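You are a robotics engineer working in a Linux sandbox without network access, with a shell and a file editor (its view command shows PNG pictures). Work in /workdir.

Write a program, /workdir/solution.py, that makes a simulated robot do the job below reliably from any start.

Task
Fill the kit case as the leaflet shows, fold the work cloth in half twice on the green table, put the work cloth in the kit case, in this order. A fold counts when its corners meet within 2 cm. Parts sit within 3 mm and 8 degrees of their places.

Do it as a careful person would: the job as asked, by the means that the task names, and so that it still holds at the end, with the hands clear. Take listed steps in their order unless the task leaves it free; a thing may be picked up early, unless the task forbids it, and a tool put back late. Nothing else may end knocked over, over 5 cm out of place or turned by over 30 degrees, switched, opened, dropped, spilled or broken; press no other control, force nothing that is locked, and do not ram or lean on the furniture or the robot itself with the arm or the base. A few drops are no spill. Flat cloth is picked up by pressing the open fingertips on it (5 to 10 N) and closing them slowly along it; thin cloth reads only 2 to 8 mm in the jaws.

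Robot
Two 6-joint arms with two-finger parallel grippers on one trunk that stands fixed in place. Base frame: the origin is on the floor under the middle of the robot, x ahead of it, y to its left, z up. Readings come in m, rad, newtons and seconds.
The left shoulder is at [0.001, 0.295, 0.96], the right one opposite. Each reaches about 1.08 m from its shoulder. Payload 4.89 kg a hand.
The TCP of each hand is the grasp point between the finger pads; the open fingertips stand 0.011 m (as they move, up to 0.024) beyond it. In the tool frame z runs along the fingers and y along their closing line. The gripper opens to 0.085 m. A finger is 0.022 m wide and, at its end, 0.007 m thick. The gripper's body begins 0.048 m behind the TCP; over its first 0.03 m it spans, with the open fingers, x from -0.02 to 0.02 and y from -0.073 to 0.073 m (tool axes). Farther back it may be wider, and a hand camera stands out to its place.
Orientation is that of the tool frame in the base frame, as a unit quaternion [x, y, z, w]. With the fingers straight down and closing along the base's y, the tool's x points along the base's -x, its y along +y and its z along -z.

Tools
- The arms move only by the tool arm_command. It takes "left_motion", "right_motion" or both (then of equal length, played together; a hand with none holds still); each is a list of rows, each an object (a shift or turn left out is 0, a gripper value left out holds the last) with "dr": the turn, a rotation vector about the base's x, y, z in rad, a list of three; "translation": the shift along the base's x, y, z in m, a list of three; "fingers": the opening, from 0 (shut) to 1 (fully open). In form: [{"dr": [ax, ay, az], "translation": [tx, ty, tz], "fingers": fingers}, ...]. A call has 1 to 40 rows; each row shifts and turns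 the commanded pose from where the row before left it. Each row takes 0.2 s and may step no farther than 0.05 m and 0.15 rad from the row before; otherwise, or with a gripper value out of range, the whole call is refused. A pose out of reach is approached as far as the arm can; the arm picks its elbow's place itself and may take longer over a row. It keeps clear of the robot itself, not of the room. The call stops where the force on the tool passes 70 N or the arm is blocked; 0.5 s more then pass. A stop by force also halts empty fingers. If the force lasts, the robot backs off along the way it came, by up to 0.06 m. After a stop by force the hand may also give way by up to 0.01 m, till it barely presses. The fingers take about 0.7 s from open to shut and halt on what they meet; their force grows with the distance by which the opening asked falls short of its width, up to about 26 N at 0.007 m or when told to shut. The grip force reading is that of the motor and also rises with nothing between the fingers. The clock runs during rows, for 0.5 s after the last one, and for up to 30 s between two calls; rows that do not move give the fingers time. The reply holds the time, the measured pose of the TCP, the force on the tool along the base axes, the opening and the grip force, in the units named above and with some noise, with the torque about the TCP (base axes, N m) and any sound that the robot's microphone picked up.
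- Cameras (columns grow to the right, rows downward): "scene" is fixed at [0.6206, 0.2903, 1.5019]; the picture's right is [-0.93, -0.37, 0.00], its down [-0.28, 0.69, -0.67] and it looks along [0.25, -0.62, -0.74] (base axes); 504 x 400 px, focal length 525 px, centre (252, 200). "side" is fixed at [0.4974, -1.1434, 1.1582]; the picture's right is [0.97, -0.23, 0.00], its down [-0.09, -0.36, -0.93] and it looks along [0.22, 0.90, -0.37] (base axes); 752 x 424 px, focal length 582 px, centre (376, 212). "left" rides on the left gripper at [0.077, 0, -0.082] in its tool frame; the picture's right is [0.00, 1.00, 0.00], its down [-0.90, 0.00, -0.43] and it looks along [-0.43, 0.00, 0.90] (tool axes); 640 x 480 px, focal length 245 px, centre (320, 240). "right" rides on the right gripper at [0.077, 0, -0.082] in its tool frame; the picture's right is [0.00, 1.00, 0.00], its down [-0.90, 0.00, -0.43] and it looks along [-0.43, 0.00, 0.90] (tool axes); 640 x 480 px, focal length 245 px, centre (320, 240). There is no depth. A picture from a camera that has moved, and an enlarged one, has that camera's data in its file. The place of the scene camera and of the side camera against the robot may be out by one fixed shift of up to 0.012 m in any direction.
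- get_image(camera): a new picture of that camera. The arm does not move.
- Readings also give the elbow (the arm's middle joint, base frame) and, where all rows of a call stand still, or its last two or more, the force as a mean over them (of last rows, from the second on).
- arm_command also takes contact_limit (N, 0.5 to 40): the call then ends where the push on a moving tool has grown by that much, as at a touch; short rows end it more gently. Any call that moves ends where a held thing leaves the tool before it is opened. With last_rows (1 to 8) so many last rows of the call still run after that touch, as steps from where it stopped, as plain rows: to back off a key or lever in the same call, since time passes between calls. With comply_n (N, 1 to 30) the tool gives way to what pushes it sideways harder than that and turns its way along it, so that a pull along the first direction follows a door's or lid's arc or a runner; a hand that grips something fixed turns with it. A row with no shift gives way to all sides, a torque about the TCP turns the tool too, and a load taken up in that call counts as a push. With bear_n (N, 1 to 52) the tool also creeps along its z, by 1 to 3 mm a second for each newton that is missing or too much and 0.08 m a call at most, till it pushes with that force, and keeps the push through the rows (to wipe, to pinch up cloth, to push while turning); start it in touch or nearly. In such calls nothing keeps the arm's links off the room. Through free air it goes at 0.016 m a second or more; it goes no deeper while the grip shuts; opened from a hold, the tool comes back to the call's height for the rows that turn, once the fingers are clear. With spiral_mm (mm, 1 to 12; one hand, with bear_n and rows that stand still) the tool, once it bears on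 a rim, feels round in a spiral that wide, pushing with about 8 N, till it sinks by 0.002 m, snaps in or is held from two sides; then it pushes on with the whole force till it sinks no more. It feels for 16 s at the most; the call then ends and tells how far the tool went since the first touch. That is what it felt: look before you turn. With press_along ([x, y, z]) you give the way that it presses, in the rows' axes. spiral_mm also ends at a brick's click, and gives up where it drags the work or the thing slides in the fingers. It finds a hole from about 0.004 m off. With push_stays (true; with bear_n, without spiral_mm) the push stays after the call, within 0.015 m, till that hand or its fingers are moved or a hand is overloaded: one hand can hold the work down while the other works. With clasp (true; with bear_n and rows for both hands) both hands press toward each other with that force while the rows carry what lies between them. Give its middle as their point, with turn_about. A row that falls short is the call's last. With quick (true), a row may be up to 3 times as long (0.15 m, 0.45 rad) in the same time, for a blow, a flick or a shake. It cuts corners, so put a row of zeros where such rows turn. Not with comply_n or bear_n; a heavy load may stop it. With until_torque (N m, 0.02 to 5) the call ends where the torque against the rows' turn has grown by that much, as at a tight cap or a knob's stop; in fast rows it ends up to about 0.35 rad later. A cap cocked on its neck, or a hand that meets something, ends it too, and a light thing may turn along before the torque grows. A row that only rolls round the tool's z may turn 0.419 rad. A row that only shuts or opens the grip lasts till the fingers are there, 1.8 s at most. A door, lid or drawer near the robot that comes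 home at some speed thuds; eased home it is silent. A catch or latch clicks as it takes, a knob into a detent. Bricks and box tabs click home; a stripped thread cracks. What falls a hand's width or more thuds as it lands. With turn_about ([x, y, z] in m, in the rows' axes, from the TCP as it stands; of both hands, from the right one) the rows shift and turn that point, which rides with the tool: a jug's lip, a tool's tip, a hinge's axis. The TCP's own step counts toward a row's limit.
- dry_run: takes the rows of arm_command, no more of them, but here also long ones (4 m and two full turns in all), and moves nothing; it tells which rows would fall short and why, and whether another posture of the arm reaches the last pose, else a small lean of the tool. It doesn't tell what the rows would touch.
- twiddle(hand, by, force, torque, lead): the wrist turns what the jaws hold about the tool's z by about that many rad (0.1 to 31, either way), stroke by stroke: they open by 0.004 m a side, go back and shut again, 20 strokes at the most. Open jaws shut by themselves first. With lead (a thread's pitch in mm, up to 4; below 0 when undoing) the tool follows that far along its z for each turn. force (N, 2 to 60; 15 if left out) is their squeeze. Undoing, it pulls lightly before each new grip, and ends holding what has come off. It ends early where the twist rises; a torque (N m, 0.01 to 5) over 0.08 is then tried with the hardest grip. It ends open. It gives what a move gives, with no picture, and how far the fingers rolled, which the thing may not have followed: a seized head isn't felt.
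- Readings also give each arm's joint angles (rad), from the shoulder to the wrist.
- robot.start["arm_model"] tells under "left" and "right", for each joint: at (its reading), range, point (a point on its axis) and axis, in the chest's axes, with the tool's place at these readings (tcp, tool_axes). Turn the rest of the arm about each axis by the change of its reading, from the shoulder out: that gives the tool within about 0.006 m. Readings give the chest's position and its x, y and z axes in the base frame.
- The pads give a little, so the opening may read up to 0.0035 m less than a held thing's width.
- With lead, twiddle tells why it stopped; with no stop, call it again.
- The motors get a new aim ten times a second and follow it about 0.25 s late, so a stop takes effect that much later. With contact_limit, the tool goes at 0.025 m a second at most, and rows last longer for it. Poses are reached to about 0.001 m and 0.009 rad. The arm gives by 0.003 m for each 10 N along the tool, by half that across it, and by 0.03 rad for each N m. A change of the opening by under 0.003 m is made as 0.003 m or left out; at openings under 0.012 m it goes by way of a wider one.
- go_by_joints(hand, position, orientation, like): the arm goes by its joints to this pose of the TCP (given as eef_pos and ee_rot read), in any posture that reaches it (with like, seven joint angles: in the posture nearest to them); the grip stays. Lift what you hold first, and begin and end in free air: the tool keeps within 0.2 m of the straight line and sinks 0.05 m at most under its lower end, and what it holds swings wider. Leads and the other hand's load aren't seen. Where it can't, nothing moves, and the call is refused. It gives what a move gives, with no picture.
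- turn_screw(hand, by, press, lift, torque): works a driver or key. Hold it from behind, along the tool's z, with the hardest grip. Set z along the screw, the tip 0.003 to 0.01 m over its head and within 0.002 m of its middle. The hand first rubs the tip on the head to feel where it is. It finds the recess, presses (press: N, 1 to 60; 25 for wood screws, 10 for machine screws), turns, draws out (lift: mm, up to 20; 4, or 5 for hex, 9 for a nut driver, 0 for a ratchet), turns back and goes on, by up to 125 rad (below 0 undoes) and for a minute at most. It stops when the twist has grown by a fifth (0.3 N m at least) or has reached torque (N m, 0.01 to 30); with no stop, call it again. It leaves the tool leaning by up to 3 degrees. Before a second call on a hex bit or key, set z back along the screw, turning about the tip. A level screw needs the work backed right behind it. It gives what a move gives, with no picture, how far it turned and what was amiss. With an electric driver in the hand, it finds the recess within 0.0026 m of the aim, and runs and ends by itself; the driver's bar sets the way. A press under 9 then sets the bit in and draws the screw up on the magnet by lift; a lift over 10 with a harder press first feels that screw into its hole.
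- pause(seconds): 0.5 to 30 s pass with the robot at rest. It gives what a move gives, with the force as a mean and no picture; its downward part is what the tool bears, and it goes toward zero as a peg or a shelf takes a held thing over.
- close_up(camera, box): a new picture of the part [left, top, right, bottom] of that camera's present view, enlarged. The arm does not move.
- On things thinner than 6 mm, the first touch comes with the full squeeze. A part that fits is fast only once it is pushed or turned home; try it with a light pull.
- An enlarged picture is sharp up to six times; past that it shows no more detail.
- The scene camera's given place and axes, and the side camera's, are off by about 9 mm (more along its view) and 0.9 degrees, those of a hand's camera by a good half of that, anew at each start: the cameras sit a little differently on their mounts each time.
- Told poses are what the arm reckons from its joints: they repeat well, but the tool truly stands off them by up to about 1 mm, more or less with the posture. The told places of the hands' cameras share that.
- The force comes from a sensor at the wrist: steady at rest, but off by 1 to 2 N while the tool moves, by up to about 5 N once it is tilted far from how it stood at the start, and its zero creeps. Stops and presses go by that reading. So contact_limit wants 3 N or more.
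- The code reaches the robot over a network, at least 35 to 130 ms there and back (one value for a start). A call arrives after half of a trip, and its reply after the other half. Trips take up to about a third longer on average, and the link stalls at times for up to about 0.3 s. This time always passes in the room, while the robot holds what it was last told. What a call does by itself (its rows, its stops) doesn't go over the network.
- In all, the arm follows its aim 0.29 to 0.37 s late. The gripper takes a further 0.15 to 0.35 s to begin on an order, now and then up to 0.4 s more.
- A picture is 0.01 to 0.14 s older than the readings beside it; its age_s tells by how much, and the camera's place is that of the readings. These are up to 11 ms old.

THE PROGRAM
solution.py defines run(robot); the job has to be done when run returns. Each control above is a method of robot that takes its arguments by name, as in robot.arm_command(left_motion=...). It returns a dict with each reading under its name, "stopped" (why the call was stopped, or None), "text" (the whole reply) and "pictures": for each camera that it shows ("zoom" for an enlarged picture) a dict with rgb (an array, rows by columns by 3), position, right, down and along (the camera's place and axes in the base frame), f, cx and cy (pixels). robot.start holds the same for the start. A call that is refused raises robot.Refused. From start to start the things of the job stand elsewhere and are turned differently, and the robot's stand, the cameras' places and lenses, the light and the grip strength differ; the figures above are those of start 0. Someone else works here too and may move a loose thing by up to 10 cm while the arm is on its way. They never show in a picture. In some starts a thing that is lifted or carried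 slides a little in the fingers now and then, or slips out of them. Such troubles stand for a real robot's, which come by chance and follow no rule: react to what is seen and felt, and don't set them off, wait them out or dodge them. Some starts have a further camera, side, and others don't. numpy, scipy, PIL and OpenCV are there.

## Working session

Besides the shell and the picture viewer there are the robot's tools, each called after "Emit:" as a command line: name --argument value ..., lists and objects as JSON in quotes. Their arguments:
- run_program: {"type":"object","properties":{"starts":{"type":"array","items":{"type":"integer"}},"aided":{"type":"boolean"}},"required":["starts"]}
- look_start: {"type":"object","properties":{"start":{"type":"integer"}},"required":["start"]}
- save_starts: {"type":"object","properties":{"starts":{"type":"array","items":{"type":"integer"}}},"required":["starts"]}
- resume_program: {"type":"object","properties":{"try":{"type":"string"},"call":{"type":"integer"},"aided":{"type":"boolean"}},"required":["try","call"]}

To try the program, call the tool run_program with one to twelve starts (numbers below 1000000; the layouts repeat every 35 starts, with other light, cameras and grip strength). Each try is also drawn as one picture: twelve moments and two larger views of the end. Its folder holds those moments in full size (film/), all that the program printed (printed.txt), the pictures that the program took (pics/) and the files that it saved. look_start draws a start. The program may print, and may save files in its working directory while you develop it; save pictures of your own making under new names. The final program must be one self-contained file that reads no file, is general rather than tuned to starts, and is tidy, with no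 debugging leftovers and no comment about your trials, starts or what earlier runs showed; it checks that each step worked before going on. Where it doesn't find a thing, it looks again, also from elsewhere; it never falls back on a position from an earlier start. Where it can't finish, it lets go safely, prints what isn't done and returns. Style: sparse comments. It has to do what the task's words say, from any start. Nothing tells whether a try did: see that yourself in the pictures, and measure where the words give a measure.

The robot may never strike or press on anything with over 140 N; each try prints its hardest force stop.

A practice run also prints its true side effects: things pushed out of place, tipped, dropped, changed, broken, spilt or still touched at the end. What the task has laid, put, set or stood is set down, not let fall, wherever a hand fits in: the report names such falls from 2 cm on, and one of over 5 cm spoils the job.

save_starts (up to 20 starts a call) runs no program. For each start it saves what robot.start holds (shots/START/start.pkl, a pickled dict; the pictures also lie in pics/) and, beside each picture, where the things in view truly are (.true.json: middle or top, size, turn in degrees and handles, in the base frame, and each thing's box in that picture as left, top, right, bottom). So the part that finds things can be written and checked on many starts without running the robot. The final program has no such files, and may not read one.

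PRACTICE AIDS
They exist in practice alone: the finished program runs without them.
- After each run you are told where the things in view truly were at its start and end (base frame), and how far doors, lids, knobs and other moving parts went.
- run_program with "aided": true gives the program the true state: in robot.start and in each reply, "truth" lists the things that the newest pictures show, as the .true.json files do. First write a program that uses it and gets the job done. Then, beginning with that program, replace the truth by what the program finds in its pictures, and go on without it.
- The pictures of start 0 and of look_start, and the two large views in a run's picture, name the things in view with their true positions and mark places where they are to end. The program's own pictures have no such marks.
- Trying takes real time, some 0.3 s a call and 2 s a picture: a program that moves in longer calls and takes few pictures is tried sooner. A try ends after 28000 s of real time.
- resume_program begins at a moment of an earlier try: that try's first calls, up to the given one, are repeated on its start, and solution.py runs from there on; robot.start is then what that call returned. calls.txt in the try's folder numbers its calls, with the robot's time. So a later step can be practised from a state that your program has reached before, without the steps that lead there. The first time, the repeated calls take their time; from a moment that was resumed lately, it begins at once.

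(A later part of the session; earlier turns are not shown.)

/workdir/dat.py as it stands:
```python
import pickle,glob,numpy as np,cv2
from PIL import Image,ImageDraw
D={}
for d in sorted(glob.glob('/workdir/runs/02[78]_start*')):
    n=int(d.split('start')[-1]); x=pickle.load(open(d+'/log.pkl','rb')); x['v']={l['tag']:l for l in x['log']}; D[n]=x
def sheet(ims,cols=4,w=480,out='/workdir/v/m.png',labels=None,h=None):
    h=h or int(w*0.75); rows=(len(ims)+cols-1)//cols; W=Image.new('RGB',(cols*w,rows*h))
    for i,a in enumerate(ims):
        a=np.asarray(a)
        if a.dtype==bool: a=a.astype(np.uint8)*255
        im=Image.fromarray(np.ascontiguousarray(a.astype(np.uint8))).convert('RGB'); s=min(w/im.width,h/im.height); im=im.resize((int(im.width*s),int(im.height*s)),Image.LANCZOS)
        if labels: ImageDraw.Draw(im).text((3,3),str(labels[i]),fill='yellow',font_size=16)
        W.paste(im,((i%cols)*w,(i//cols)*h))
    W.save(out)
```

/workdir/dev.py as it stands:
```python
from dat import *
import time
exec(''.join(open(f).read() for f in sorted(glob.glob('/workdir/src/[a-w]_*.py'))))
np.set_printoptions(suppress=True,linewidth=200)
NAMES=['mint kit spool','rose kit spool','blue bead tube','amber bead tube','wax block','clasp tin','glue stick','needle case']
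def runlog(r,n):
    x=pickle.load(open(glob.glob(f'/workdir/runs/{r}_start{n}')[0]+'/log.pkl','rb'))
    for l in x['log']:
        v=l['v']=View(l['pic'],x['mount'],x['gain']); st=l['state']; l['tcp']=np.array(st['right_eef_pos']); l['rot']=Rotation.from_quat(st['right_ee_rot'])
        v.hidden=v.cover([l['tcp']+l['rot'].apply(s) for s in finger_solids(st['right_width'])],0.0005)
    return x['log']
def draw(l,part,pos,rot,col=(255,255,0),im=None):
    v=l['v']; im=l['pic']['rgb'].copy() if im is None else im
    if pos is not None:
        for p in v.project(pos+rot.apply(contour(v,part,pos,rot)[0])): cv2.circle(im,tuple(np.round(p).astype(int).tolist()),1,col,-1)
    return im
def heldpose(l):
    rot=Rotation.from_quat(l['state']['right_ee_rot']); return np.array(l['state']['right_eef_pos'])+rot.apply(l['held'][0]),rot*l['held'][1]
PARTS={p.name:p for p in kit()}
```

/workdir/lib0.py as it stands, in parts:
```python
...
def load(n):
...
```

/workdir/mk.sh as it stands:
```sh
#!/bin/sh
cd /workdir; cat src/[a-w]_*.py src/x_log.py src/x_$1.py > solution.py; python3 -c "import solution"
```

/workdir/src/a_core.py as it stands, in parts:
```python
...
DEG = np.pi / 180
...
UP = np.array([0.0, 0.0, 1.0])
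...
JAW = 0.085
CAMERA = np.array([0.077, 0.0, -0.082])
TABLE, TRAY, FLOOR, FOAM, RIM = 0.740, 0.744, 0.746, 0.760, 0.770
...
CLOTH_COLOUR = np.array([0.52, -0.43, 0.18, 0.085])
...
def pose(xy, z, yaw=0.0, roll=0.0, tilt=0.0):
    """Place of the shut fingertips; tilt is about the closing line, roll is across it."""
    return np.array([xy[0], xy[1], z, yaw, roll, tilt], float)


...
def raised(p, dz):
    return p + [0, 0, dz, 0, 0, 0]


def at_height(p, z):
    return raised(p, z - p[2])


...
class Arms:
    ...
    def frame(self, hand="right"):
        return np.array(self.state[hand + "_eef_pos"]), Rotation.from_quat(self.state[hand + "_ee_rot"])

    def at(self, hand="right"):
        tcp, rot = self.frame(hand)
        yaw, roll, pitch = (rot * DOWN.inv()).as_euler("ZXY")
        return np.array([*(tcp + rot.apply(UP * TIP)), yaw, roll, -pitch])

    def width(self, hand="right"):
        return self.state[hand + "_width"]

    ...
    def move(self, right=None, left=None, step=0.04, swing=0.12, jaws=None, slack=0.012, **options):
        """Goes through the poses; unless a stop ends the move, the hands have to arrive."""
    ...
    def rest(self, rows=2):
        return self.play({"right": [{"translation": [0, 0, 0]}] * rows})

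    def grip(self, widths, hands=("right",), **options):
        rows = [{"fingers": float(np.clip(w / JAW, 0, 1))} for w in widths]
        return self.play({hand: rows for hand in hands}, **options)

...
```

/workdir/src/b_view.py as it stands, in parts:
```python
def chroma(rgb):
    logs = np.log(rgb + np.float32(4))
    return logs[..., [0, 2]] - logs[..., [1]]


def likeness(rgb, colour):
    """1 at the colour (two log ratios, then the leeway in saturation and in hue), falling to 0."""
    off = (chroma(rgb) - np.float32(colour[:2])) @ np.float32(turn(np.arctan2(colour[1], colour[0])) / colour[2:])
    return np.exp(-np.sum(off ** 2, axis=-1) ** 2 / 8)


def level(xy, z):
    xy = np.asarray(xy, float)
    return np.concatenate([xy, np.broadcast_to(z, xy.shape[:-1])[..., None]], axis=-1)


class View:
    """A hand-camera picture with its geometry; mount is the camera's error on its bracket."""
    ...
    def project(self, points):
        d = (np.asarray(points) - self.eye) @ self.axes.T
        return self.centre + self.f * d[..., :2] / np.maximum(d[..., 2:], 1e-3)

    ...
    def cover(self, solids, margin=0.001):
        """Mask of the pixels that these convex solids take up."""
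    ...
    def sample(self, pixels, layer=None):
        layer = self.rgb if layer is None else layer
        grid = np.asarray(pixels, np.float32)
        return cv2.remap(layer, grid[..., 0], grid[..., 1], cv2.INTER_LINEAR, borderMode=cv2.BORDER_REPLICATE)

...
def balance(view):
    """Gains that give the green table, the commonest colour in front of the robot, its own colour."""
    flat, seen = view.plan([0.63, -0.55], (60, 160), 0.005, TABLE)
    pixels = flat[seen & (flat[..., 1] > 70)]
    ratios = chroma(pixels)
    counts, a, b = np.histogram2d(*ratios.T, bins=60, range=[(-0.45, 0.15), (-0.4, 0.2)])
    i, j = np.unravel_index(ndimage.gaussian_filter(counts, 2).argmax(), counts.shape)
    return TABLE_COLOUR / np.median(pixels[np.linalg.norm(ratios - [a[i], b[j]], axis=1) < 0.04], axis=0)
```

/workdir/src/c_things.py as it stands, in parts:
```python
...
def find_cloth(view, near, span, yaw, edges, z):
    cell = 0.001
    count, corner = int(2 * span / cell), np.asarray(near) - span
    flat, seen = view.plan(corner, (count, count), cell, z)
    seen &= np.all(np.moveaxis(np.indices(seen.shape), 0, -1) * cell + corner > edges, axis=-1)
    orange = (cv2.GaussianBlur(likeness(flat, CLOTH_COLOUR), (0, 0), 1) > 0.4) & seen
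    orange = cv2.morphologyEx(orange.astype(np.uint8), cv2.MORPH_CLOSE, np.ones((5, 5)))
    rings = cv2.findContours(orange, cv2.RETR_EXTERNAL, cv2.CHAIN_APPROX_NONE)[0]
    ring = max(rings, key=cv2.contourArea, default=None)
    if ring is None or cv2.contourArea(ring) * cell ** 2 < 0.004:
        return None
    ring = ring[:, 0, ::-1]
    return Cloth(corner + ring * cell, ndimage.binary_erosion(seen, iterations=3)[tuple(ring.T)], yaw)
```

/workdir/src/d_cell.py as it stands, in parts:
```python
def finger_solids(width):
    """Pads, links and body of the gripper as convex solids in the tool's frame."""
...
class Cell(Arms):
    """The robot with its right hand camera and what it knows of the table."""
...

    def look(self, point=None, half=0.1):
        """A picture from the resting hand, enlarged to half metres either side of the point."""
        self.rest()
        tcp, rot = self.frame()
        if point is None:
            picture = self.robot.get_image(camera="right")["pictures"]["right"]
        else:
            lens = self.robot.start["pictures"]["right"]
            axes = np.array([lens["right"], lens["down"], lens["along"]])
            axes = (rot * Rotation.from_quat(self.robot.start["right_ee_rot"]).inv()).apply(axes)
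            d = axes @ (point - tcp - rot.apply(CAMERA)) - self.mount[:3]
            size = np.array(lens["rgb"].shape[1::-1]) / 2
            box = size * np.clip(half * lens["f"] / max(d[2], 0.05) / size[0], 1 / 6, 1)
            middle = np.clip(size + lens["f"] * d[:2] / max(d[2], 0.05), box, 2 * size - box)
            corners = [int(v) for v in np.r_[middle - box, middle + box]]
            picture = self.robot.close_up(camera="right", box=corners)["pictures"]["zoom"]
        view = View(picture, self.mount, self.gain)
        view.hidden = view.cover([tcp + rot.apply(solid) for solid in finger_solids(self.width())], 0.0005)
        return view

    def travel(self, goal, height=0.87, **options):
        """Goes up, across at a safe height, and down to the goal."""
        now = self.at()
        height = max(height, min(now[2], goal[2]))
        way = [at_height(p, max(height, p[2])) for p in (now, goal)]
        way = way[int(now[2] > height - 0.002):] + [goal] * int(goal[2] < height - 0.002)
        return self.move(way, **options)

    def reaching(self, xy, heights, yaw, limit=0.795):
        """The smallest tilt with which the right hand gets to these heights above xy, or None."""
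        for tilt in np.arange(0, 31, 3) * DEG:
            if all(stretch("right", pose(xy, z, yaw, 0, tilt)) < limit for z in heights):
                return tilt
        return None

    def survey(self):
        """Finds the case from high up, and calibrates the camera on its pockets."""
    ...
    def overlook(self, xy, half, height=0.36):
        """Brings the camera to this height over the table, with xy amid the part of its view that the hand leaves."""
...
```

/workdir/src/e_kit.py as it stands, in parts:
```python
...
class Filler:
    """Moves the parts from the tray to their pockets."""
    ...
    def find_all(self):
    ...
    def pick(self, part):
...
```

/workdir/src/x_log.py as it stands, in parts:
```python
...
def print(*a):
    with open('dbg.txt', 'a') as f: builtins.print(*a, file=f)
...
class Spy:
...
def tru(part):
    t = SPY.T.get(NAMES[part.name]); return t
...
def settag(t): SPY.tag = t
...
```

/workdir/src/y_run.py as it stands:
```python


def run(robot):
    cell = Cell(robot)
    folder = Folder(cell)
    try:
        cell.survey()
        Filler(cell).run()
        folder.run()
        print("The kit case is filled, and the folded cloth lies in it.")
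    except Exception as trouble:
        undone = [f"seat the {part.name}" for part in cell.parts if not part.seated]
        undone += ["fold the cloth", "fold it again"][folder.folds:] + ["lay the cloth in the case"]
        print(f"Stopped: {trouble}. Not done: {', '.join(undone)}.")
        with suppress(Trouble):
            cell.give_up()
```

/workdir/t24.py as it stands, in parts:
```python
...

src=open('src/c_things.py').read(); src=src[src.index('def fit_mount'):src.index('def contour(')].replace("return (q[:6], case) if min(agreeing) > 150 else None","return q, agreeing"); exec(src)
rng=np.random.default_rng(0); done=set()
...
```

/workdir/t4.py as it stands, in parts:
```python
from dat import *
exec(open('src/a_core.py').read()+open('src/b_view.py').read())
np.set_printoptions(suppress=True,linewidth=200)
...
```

View /workdir/v/m.png

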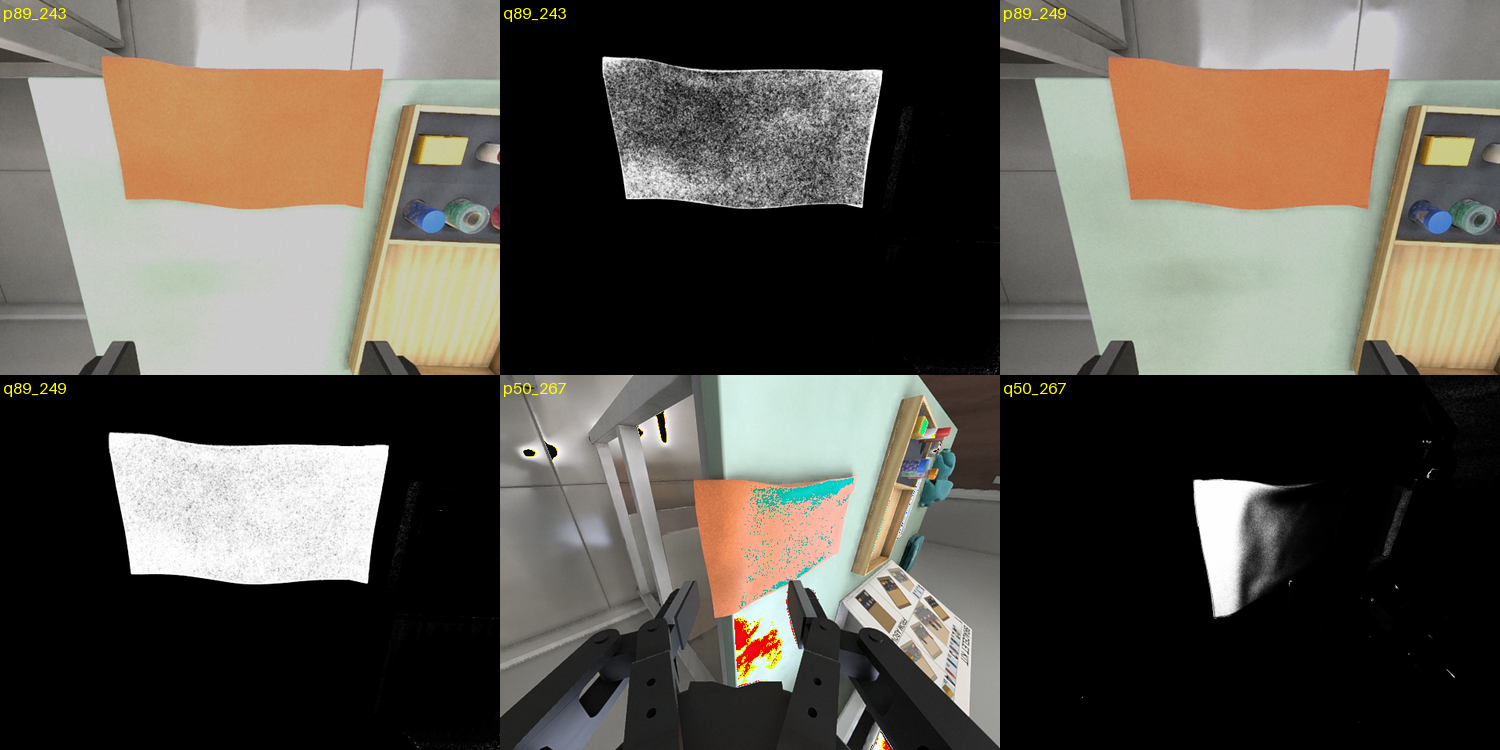

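```bash
cd /workdir; cat > t35.py <<'E'
from dev import *
for d in sorted(glob.glob('runs/05[45]_start*')):
  r,n=d[5:8],int(d.split('start')[1]); L=runlog(r,n); x=pickle.load(open(d+'/log.pkl','rb'))
  clip=[np.mean(l['pic']['rgb'].max(axis=2)>=253) for l in L]
  ch=[]
  for l in L:
    if l['tcp'][2]>0.93 and l['tag'] in('first_fold','second_fold','stow','bay') and l['pic']['f']>250:
        c=np.array(l['T']['work cloth']['centre']); px=l['v'].project(c+np.c_[np.random.uniform(-.03,.03,(200,2)),np.zeros(200)])
        ch.append(np.median(chroma(l['v'].sample(px[None])[0]),axis=0))
  ch=np.array(ch)
  print(n,np.round(x['gain'],2),'clip',np.round(np.sort(clip)[[len(clip)//2,-5,-2,-1]],2),'cloth',ch.min(0).round(2),ch.max(0).round(2))
L=runlog('055',89)
print([(l['n'],l['pic'].get('age_s'),round(float(np.mean(l['pic']['rgb'].max(axis=2)>=253)),2),int(l['pic']['rgb'].mean())) for l in L])
E
python3 t35.py
```

```text
48 [0.86 0.91 0.97] clip [0.05 0.13 0.18 0.22] cloth [ 0.51 -0.48] [ 0.57 -0.46]
50 [1.09 1.11 1.18] clip [0.   0.   0.03 0.03] cloth [ 0.48 -0.44] [ 0.54 -0.41]
51 [1.08 1.05 1.07] clip [0.   0.06 0.07 0.21] cloth [ 0.52 -0.47] [ 0.56 -0.46]
52 [1.06 1.04 1.08] clip [0.01 0.07 0.09 0.31] cloth [ 0.55 -0.49] [ 0.56 -0.47]
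54 [0.89 0.98 1.07] clip [0.06 0.14 0.2  0.25] cloth [ 0.48 -0.46] [ 0.51 -0.46]
56 [0.85 0.9  0.95] clip [0.06 0.18 0.23 0.31] cloth [ 0.54 -0.49] [ 0.57 -0.47]
57 [0.92 0.99 1.15] clip [0.   0.04 0.05 0.09] cloth [ 0.5  -0.51] [ 0.56 -0.47]
58 [1.15 1.12 1.12] clip [0.   0.06 0.07 0.16] cloth [ 0.55 -0.47] [ 0.57 -0.46]
59 [1.07 1.05 1.09] clip [0.   0.02 0.03 0.04] cloth [ 0.54 -0.48] [ 0.58 -0.47]
60 [0.93 1.   1.07] clip [0.   0.   0.   0.02] cloth [ 0.52 -0.49] [ 0.55 -0.48]
61 [0.94 0.95 1.02] clip [0.08 0.23 0.25 0.29] cloth [ 0.46 -0.47] [ 0.55 -0.44]
62 [0.97 1.01 1.09] clip [0.03 0.11 0.15 0.19] cloth [ 0.52 -0.47] [ 0.56 -0.46]
63 [1.11 1.16 1.23] clip [0.   0.05 0.05 0.07] cloth [ 0.52 -0.48] [ 0.55 -0.46]
64 [0.95 0.97 0.98] clip [0.02 0.07 0.1  0.13] cloth [ 0.53 -0.47] [ 0.57 -0.45]
66 [1.04 1.09 1.16] clip [0.   0.04 0.07 0.07] cloth [ 0.52 -0.48] [ 0.57 -0.47]
67 [1.19 1.16 1.2 ] clip [0.   0.01 0.01 0.02] cloth [ 0.52 -0.48] [ 0.57 -0.47]
69 [1.05 1.12 1.28] clip [0.   0.04 0.15 0.17] cloth [ 0.52 -0.5 ] [ 0.56 -0.48]
70 [0.89 0.89 0.93] clip [0.03 0.11 0.19 0.2 ] cloth [ 0.5  -0.48] [ 0.55 -0.47]
71 [1.09 1.07 1.06] clip [0.   0.03 0.05 0.11] cloth [ 0.54 -0.47] [ 0.56 -0.46]
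72 [1.2  1.19 1.24] clip [0.   0.03 0.06 0.21] cloth [ 0.56 -0.48] [ 0.57 -0.47]
85 [1.   1.   1.06] clip [0.01 0.06 0.09 0.1 ] cloth [ 0.52 -0.47] [ 0.56 -0.43]
89 [0.83 0.8  0.85] clip [0.12 0.37 0.46 0.52] cloth [ 0.36 -0.48] [ 0.55 -0.47]
[(4, 0.033, 0.15, 155), (6, 0.043, 0.16, 156), (9, 0.022, 0.07, 129), (12, 0.04, 0.15, 150), (15, 0.022, 0.14, 144), (18, 0.027, 0.01, 120), (21, 0.042, 0.19, 148), (24, 0.042, 0.32, 190), (27, 0.032, 0.1, 176), (30, 0.041, 0.17, 182), (34, 0.015, 0.01, 133), (38, 0.026, 0.08, 140), (41, 0.021, 0.1, 129), (49, 0.027, 0.26, 155), (52, 0.04, 0.06, 151), (56, 0.022, 0.11, 144), (60, 0.045, 0.12, 139), (63, 0.041, 0.1, 123), (71, 0.036, 0.26, 160), (74, 0.019, 0.05, 174), (78, 0.039, 0.14, 155), (82, 0.036, 0.14, 142), (85, 0.031, 0.12, 146), (93, 0.036, 0.06, 125), (96, 0.027, 0.12, 154), (100, 0.017, 0.1, 124), (104, 0.046, 0.23, 150), (107, 0.018, 0.06, 124), (115, 0.027, 0.11, 140), (118, 0.033, 0.16, 189), (122, 0.041, 0.02, 142), (126, 0.027, 0.2, 145), (129, 0.042, 0.09, 129), (139, 0.017, 0.05, 140), (142, 0.044, 0.1, 156), (146, 0.015, 0.09, 118), (150, 0.04, 0.19, 143), (153, 0.026, 0.06, 98), (161, 0.019, 0.13, 140), (164, 0.047, 0.08, 155), (168, 0.043, 0.13, 143), (172, 0.02, 0.22, 147), (175, 0.022, 0.09, 130), (185, 0.026, 0.3, 150), (188, 0.023, 0.12, 144), (192, 0.034, 0.13, 125), (196, 0.046, 0.22, 149), (199, 0.021, 0.09, 121), (207, 0.027, 0.29, 152), (210, 0.033, 0.1, 135), (213, 0.038, 0.08, 135), (216, 0.015, 0.26, 175), (219, 0.018, 0.2, 146), (225, 0.023, 0.34, 181), (228, 0.018, 0.26, 157), (243, 0.045, 0.52, 197), (246, 0.042, 0.09, 143), (249, 0.019, 0.28, 180), (252, 0.033, 0.03, 137), (258, 0.035, 0.42, 190), (261, 0.025, 0.37, 172), (267, 0.017, 0.25, 181), (270, 0.034, 0.04, 127), (278, 0.046, 0.46, 197),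 (281, 0.021, 0.05, 168), (288, 0.037, 0.37, 191), (291, 0.039, 0.19, 138), (297, 0.034, 0.07, 122), (303, 0.019, 0.1, 154)]
```

```bash
cd /workdir; cat > src/x_expo.py <<'E'
def run(robot):
    global SPY
    SPY = Spy(robot); cell = Cell(SPY); SPY.cell = cell
    def stat(tag, half=0.27):
        v = cell.look(level((0.72, -0.55), TABLE), half) if half else cell.look()
        rgb = SPY.log[-1]['pic']['rgb']; px = v.project(level([[0.62, -0.42], [0.8, -0.56]], TABLE))
        builtins.print(tag, round(float(np.mean(rgb.max(axis=2) >= 253)), 2), [rgb[int(p[1]) - 3:int(p[1]) + 4, int(p[0]) - 3:int(p[0]) + 4].mean(axis=(0, 1)).round().tolist() for p in px])
    cell.move(left=Cell.PARK)
    cell.overlook(np.array((0.72, -0.55)), 0.27)
    for k in range(4): stat('row')
    robot.pause(seconds=5); stat('pause'); stat('full', None); stat('full', None); stat('zoom')
    cell.travel(pose((0.66, -0.3), 0.83)); cell.look(); cell.look()
    cell.overlook(np.array((0.72, -0.55)), 0.27)
    for k in range(3): stat('after dark')
E
./mk.sh expo
```

```text
(no output)
```

Emit:
run_program --starts '[89]' --aided true

```text
start 89: the program ran to its end; ended at 34 s after 35 calls; force stops 0; side effects: none; picture: runs/056_start89/film.png
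truly, at the start (base frame, m): kit case middle [0.753, -0.299, 0.755], turned -93.0 degrees; amber bead tube middle [0.801, -0.133, 0.772], turned -90.0 degrees; rose kit spool middle [0.737, -0.133, 0.766], turned -90.0 degrees; mint kit spool middle [0.801, -0.067, 0.766], turned -90.0 degrees; blue bead tube middle [0.737, -0.067, 0.772], turned -90.0 degrees; clasp tin middle [0.665, -0.132, 0.759], turned -90.0 degrees; needle case middle [0.859, -0.133, 0.77], turned -90.0 degrees; glue stick middle [0.859, -0.067, 0.775], turned -90.0 degrees; wax block middle [0.665, -0.065, 0.76], turned 0.0 degrees; work cloth middle [0.83, -0.582, 0.741], its own corners [[0.673, -0.473, 0.741], [0.718, -0.73, 0.741], [0.977, -0.687, 0.741], [0.932, -0.431, 0.741]], 100% lying open; green table top [0.9, -0.145, 0.74], turned -90.0 degrees; kit case top [0.817, -0.301, 0.746], turned -93.0 degrees; goods tray middle [0.755, -0.1, 0.746], turned -90.0 degrees; teal t-shirt middle [0.757, 0.217, 0.762], its own corners (two of the hem, then the upper outer ends) [[0.706, 0.21, 0.745], [0.725, 0.219, 0.742], [0.795, 0.16, 0.741], [0.673, 0.295, 0.741]], the middle of its top edge [0.805, 0.261, 0.742], 23% lying open; calculator middle [0.45, -0.88, 0.81], turned 174.0 degrees
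truly, at the end (base frame, m): kit case middle [0.753, -0.299, 0.755], turned -93.0 degrees; amber bead tube middle [0.801, -0.133, 0.772], turned -90.0 degrees; rose kit spool middle [0.737, -0.133, 0.766], turned -90.0 degrees; mint kit spool middle [0.801, -0.067, 0.766], turned -90.0 degrees; blue bead tube middle [0.737, -0.067, 0.772], turned -90.0 degrees; clasp tin middle [0.665, -0.132, 0.759], turned -90.0 degrees; needle case middle [0.859, -0.133, 0.77], turned -90.0 degrees; glue stick middle [0.859, -0.067, 0.775], turned -90.0 degrees; wax block middle [0.665, -0.065, 0.76], turned 0.0 degrees; work cloth middle [0.83, -0.582, 0.741], its own corners [[0.673, -0.473, 0.741], [0.718, -0.73, 0.741], [0.977, -0.687, 0.741], [0.932, -0.431, 0.741]], 100% lying open; green table top [0.9, -0.145, 0.74], turned -90.0 degrees; kit case top [0.817, -0.301, 0.746], turned -93.0 degrees; teal t-shirt middle [0.757, 0.217, 0.762], its own corners (two of the hem, then the upper outer ends) [[0.706, 0.21, 0.745], [0.725, 0.219, 0.742], [0.795, 0.16, 0.741], [0.673, 0.295, 0.741]], the middle of its top edge [0.805, 0.261, 0.742], 23% lying open
row 0.0 [[171.0, 195.0, 166.0], [221.0, 130.0, 74.0]]
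row 0.05 [[187.0, 214.0, 183.0], [239.0, 141.0, 82.0]]
row 0.0 [[160.0, 182.0, 155.0], [207.0, 121.0, 69.0]]
row 0.01 [[177.0, 201.0, 172.0], [226.0, 134.0, 77.0]]
pause 0.0 [[169.0, 193.0, 165.0], [216.0, 128.0, 73.0]]
full 0.31 [[237.0, 254.0, 230.0], [253.0, 179.0, 103.0]]
full 0.04 [[191.0, 217.0, 185.0], [234.0, 145.0, 84.0]]
zoom 0.01 [[174.0, 200.0, 170.0], [225.0, 134.0, 77.0]]
after dark 0.04 [[188.0, 214.0, 183.0], [237.0, 140.0, 80.0]]
after dark 0.01 [[175.0, 200.0, 170.0], [222.0, 132.0, 75.0]]
after dark 0.06 [[189.0, 216.0, 184.0], [241.0, 143.0, 82.0]]
```

```bash
cd /workdir; python3 - <<'E'
def rep(a,b):
    global s
    assert s.count(a)==1,a
    s=s.replace(a,b)
p='src/d_cell.py'; s=open(p).read()
i=s.index('    def look('); j=s.index('    def travel')
s=s[:i]+'''    def look(self, point=None, half=0.1):
        """A picture from the resting hand, enlarged to half metres either side of the point."""
        self.rest()
        tcp, rot = self.frame()
        box = None if point is None else self.box(point, half)
        picture = self.shoot(box)
        for _ in range(3):
            if burnt(picture) > 0.15:
                picture = min(picture, self.shoot(box), key=burnt)
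        view = View(picture, self.mount, self.gain)
        view.hidden = view.cover([tcp + rot.apply(solid) for solid in finger_solids(self.width())], 0.0005)
        return view

    def box(self, point, half):
        tcp, rot = self.frame()
        lens = self.robot.start["pictures"]["right"]
        axes = np.array([lens["right"], lens["down"], lens["along"]])
        axes = (rot * Rotation.from_quat(self.robot.start["right_ee_rot"]).inv()).apply(axes)
        d = axes @ (point - tcp - rot.apply(CAMERA)) - self.mount[:3]
        size, scale = np.array(lens["rgb"].shape[1::-1]) / 2, lens["f"] / max(d[2], 0.05)
        reach = size * np.clip(half * scale / size[0], 1 / 6, 1)
        middle = np.clip(size + scale * d[:2], reach, 2 * size - reach)
        return [int(v) for v in np.r_[middle - reach, middle + reach]]

    def shoot(self, box):
        if box:
            return self.robot.close_up(camera="right", box=box)["pictures"]["zoom"]
        return self.robot.get_image(camera="right")["pictures"]["right"]

'''+s[j:]
open(p,'w').write(s)
p='src/b_view.py'; s=open(p).read()
rep('''def level(xy, z):''','''def burnt(picture):
    """The share of overexposed pixels."""
    return np.mean(picture["rgb"].max(axis=2) > 252)


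def level(xy, z):''')
rep("flat[seen & (flat[..., 1] > 70)]","flat[seen & (flat[..., 1] > 70) & (flat.max(axis=2) < 250)]")
open(p,'w').write(s)
p='src/c_things.py'; s=open(p).read()
rep('''    orange = (cv2.GaussianBlur(likeness(flat, CLOTH_COLOUR), (0, 0), 1) > 0.4) & seen
''','''    samples = flat[(likeness(flat, CLOTH_COLOUR) > 0.3) & seen]
    if len(samples) * cell ** 2 < 0.002:
        return None
    colour = np.r_[np.median(chroma(samples), axis=0), CLOTH_COLOUR[2:]]
    orange = (cv2.GaussianBlur(likeness(flat, colour), (0, 0), 1) > 0.4) & seen
''')
open(p,'w').write(s)
E
cat > t36.py <<'E'
from dev import *
new=find_cloth
exec(open('old/src_053/c_things.py').read().split('def find_cloth')[1].join(['def old_cloth','']))
rows=[]
for d in sorted(glob.glob('runs/05[45]_start*')):
  r,n=d[5:8],int(d.split('start')[1]); L=runlog(r,n)
  for l in L:
    if l['tag'] in('first_fold','second_fold','stow','bay') and (l['tcp'][2]>0.9 and l['pic']['f']>250 and abs(l['rot'].apply(UP)[1])<0.3):
        c=np.array(l['T']['work cloth']['centre']); t=l['T']['green table']; e=np.array(t['top'][:2])-[0.33,0.6]
        z=FLOOR+0.006 if l['tag']=='bay' else TABLE+0.002
        a,b=(f(l['v'],c[:2],0.17 if l['tag']=='bay' else 0.27,0,e,z) for f in (old_cloth,new))
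        rows.append((n,l['n'],*((b.size-a.size)*1e3),(b.area-a.area)*1e4,np.linalg.norm(b.xy-a.xy)*1e3))
R=np.array(rows); print(len(R),np.median(R[:,2:],axis=0).round(2)); print(R[np.argsort(-np.abs(R[:,2:]).max(1))[:10]].round(1))
E
python3 t36.py
cat > src/x_drop.py <<'E'
def run(robot):
    global SPY
    SPY = Spy(robot); cell = Cell(SPY); f = SPY.filler = Filler(cell); SPY.cell = cell
    try:
        cell.survey(); f.find_all()
        for k, part in enumerate(cell.parts):
            if part.name == 'clasp tin' or not f.pick(part): continue
            p = raised(cell.at(), 0.03); cell.move(p)
            p[5] = (p[5] + 30 * DEG) if p[5] < 0.1 and k % 2 else (p[5] - (42 if part.half[0] > 0.011 else 28) * DEG); p[2] += 0.01
            cell.move(p); cell.grip([2 * part.half[0] + 0.02]); cell.move(at_height(p, 0.9)); f.held = None
            settag('lying ' + part.name)
            xy = np.minimum(part.pos[:2], [0.8, 0.1]); cell.travel(pose(xy, 0.95, 0, 0, cell.reaching(xy, [0.95], 0) or 0), jaws=JAW)
            cell.look(part.middle(), 0.17)
            t = tru(part); builtins.print(part.name, t['tilt'], t['yaw'], t['centre'][2])
            xy = np.array(t['centre'][:2]); cell.travel(pose(xy, 0.85, 0.5, 0, cell.reaching(xy, [0.85], 0.5) or 0)); cell.look(np.array(t['centre']), 0.07)
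    except Trouble as e:
        print('TROUBLE', e); builtins.print('TROUBLE', e)
    finally:
        pickle.dump(dict(log=SPY.log, mount=cell.mount, gain=cell.gain), open('log.pkl', 'wb'))
E
./mk.sh drop
```

```text
Traceback (most recent call last):
  File "/workdir/t36.py", line 9, in <module>
    c=np.array(l['T']['work cloth']['centre']); t=l['T']['green table']; e=np.array(t['top'][:2])-[0.33,0.6]
                                                  ~~~~~~^^^^^^^^^^^^^^^
KeyError: 'green table'
```

Emit:
run_program --starts '[89,67,58]' --aided true

```text
start 89: the program ran to its end; ended at 50 s after 44 calls; force stops 0; side effects: kt mint is still touched; picture: runs/057_start89/film.png
truly, at the start (base frame, m): kit case middle [0.753, -0.299, 0.755], turned -93.0 degrees; amber bead tube middle [0.801, -0.133, 0.772], turned -90.0 degrees; rose kit spool middle [0.737, -0.133, 0.766], turned -90.0 degrees; mint kit spool middle [0.801, -0.067, 0.766], turned -90.0 degrees; blue bead tube middle [0.737, -0.067, 0.772], turned -90.0 degrees; clasp tin middle [0.665, -0.132, 0.759], turned -90.0 degrees; needle case middle [0.859, -0.133, 0.77], turned -90.0 degrees; glue stick middle [0.859, -0.067, 0.775], turned -90.0 degrees; wax block middle [0.665, -0.065, 0.76], turned 0.0 degrees; work cloth middle [0.83, -0.582, 0.741], its own corners [[0.673, -0.473, 0.741], [0.718, -0.73, 0.741], [0.977, -0.687, 0.741], [0.932, -0.431, 0.741]], 100% lying open; green table top [0.9, -0.145, 0.74], turned -90.0 degrees; kit case top [0.817, -0.301, 0.746], turned -93.0 degrees; goods tray middle [0.755, -0.1, 0.746], turned -90.0 degrees; teal t-shirt middle [0.757, 0.217, 0.762], its own corners (two of the hem, then the upper outer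 ends) [[0.706, 0.21, 0.745], [0.725, 0.219, 0.742], [0.795, 0.16, 0.741], [0.673, 0.295, 0.741]], the middle of its top edge [0.805, 0.261, 0.742], 23% lying open; calculator middle [0.45, -0.88, 0.81], turned 174.0 degrees
truly, at the end (base frame, m): kit case middle [0.753, -0.299, 0.755], turned -93.0 degrees; amber bead tube middle [0.801, -0.133, 0.772], turned -90.0 degrees; rose kit spool middle [0.737, -0.133, 0.766], turned -90.0 degrees; mint kit spool middle [0.797, -0.069, 0.801], turned -88.0 degrees; blue bead tube middle [0.737, -0.067, 0.772], turned -90.0 degrees; clasp tin middle [0.665, -0.132, 0.759], turned -90.0 degrees; needle case middle [0.859, -0.133, 0.77], turned -90.0 degrees; glue stick middle [0.859, -0.067, 0.775], turned -90.0 degrees; wax block middle [0.665, -0.065, 0.76], turned 0.0 degrees; work cloth middle [0.83, -0.582, 0.741], its own corners [[0.673, -0.473, 0.741], [0.718, -0.73, 0.741], [0.977, -0.687, 0.741], [0.932, -0.431, 0.741]], 100% lying open; green table top [0.9, -0.145, 0.74], turned -90.0 degrees; kit case top [0.817, -0.301, 0.746], turned -93.0 degrees; goods tray middle [0.755, -0.1, 0.746], turned -90.0 degrees; kit leaflet middle [1.062, -0.201, 0.873], turned -92.0 degrees; teal t-shirt middle [0.757, 0.217, 0.762], its own corners (two of the hem, then the upper outer ends) [[0.706, 0.21, 0.745], [0.725, 0.219, 0.742], [0.795, 0.16, 0.741], [0.673, 0.295, 0.741]], the middle of its top edge [0.805, 0.261, 0.742], 23% lying open
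TROUBLE the right arm did not reach [ 0.8   -0.067  0.808]

start 67: the program ran to its end; ended at 50 s after 35 calls; force stops 0; side effects: kt mint is still touched; picture: runs/057_start67/film.png
truly, at the start (base frame, m): kit case middle [0.785, -0.151, 0.755], turned -93.0 degrees; amber bead tube middle [0.799, 0.02, 0.772], turned -90.0 degrees; rose kit spool middle [0.735, 0.02, 0.766], turned -90.0 degrees; mint kit spool middle [0.799, 0.086, 0.766], turned -90.0 degrees; blue bead tube middle [0.735, 0.086, 0.772], turned -90.0 degrees; clasp tin middle [0.663, 0.022, 0.759], turned -90.0 degrees; needle case middle [0.857, 0.02, 0.77], turned -90.0 degrees; glue stick middle [0.857, 0.086, 0.775], turned -90.0 degrees; wax block middle [0.663, 0.089, 0.76], turned 0.0 degrees; work cloth middle [0.793, -0.432, 0.741], its own corners [[0.634, -0.325, 0.741], [0.683, -0.581, 0.741], [0.942, -0.535, 0.741], [0.893, -0.28, 0.741]], 100% lying open; green table top [0.9, 0.005, 0.74], turned -90.0 degrees; kit case top [0.848, -0.155, 0.746], turned -93.0 degrees; goods tray middle [0.753, 0.053, 0.746], turned -90.0 degrees; calculator middle [0.45, -0.73, 0.81], turned 174.0 degrees
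truly, at the end (base frame, m): kit case middle [0.785, -0.151, 0.755], turned -93.0 degrees; amber bead tube middle [0.799, 0.02, 0.772], turned -90.0 degrees; rose kit spool middle [0.735, 0.02, 0.766], turned -90.0 degrees; mint kit spool middle [0.797, 0.085, 0.798], turned -90.0 degrees; blue bead tube middle [0.735, 0.086, 0.772], turned -90.0 degrees; clasp tin middle [0.663, 0.022, 0.759], turned -90.0 degrees; needle case middle [0.857, 0.02, 0.77], turned -90.0 degrees; glue stick middle [0.857, 0.086, 0.775], turned -90.0 degrees; wax block middle [0.663, 0.089, 0.76], turned 0.0 degrees; work cloth middle [0.793, -0.432, 0.741], its own corners [[0.634, -0.325, 0.741], [0.683, -0.581, 0.741], [0.942, -0.535, 0.741], [0.893, -0.28, 0.741]], 100% lying open; green table top [0.9, 0.005, 0.74], turned -90.0 degrees; kit case top [0.848, -0.155, 0.746], turned -93.0 degrees; goods tray middle [0.753, 0.053, 0.746], turned -90.0 degrees; teal t-shirt middle [0.757, 0.367, 0.762], its own corners (two of the hem, then the upper outer ends) [[0.706, 0.36, 0.745], [0.725, 0.369, 0.742], [0.795, 0.31, 0.741], [0.673, 0.445, 0.741]], the middle of its top edge [0.805, 0.411, 0.742], 23% lying open; kit leaflet middle [1.108, -0.166, 0.873], turned -89.0 degrees
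TROUBLE the right arm did not reach [0.798 0.085 0.808]

start 58: the program ran to its end; ended at 50 s after 35 calls; force stops 0; side effects: kt mint is still touched; picture: runs/057_start58/film.png
truly, at the start (base frame, m): kit case middle [0.771, -0.149, 0.755], turned -88.0 degrees; amber bead tube middle [0.795, 0.015, 0.772], turned -89.0 degrees; rose kit spool middle [0.731, 0.014, 0.766], turned -89.0 degrees; mint kit spool middle [0.794, 0.081, 0.766], turned -89.0 degrees; blue bead tube middle [0.73, 0.08, 0.772], turned -89.0 degrees; clasp tin middle [0.659, 0.013, 0.759], turned -89.0 degrees; needle case middle [0.853, 0.017, 0.77], turned -89.0 degrees; glue stick middle [0.852, 0.083, 0.775], turned -89.0 degrees; wax block middle [0.658, 0.08, 0.76], turned 1.0 degrees; work cloth middle [0.8, -0.415, 0.741], its own corners [[0.654, -0.292, 0.741], [0.675, -0.552, 0.741], [0.937, -0.534, 0.741], [0.916, -0.275, 0.741]], 100% lying open; green table top [0.9, 0.005, 0.74], turned -90.0 degrees; kit case top [0.835, -0.147, 0.746], turned -88.0 degrees; goods tray middle [0.749, 0.047, 0.746], turned -89.0 degrees; calculator middle [0.45, -0.73, 0.81], turned 174.0 degrees
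truly, at the end (base frame, m): kit case middle [0.771, -0.149, 0.755], turned -88.0 degrees; amber bead tube middle [0.795, 0.015, 0.772], turned -89.0 degrees; rose kit spool middle [0.731, 0.014, 0.766], turned -89.0 degrees; mint kit spool middle [0.792, 0.08, 0.797], turned -88.0 degrees; blue bead tube middle [0.73, 0.08, 0.772], turned -89.0 degrees; clasp tin middle [0.659, 0.013, 0.759], turned -89.0 degrees; needle case middle [0.853, 0.017, 0.77], turned -89.0 degrees; glue stick middle [0.852, 0.083, 0.775], turned -89.0 degrees; wax block middle [0.658, 0.08, 0.76], turned 1.0 degrees; work cloth middle [0.8, -0.415, 0.741], its own corners [[0.654, -0.292, 0.741], [0.675, -0.552, 0.741], [0.937, -0.534, 0.741], [0.916, -0.275, 0.741]], 100% lying open; green table top [0.9, 0.005, 0.74], turned -90.0 degrees; kit case top [0.835, -0.147, 0.746], turned -88.0 degrees; goods tray middle [0.749, 0.047, 0.746], turned -89.0 degrees; teal t-shirt middle [0.757, 0.367, 0.762], its own corners (two of the hem, then the upper outer ends) [[0.706, 0.36, 0.745], [0.725, 0.369, 0.742], [0.795, 0.31, 0.741], [0.673, 0.445, 0.741]], the middle of its top edge [0.805, 0.411, 0.742], 23% lying open; kit leaflet middle [1.103, -0.046, 0.873], turned -93.0 degrees
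TROUBLE the right arm did not reach [0.793 0.081 0.809]
```

```bash
cd /workdir; ls; wc -l src/*.py; cat mk.sh final.sh
```

```text
all.txt
an.py
base.py
cal.pkl
cl.py
dat.py
dev.py
f0.py
fa.py
final.sh
gains.pkl
ids.py
lib0.py
m2.py
mk.sh
mont.py
mounts.pkl
old
pics
rect.py
runs
shots
sm.py
solution.py
src
start0
t1.py
t10.py
t11.py
t12.py
t13.py
t14.py
t15.py
t16.py
t17.py
t18.py
t19.py
t2.py
t20.py
t21.py
t22.py
t23.py
t24.py
t25.py
t26.py
t27.py
t28.py
t29.py
t3.py
t30.py
t31.py
t32.py
t33.py
t34.py
t35.py
t36.py
t4.py
t5.py
t6.py
t7.py
t8.py
t9.py
tm.py
v
  175 src/a_core.py
  118 src/b_view.py
  393 src/c_things.py
  120 src/d_cell.py
  255 src/e_kit.py
  340 src/f_fold.py
   11 src/x_cloth.py
   30 src/x_collect.py
   19 src/x_drop.py
   45 src/x_exp.py
   14 src/x_expo.py
   26 src/x_f1.py
    9 src/x_full.py
   10 src/x_kit.py
  115 src/x_log.py
   51 src/x_p1.py
    8 src/x_shape.py
   16 src/y_run.py
 1755 total
#!/bin/sh
cd /workdir; cat src/[a-w]_*.py src/x_log.py src/x_$1.py > solution.py; python3 -c "import solution"
#!/bin/sh
cd /workdir; cat src/[a-w]_*.py src/y_run.py > solution.py; python3 -c "import solution"; awk 'length>120{print FILENAME": "FNR}' solution.py; wc -l solution.py
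```

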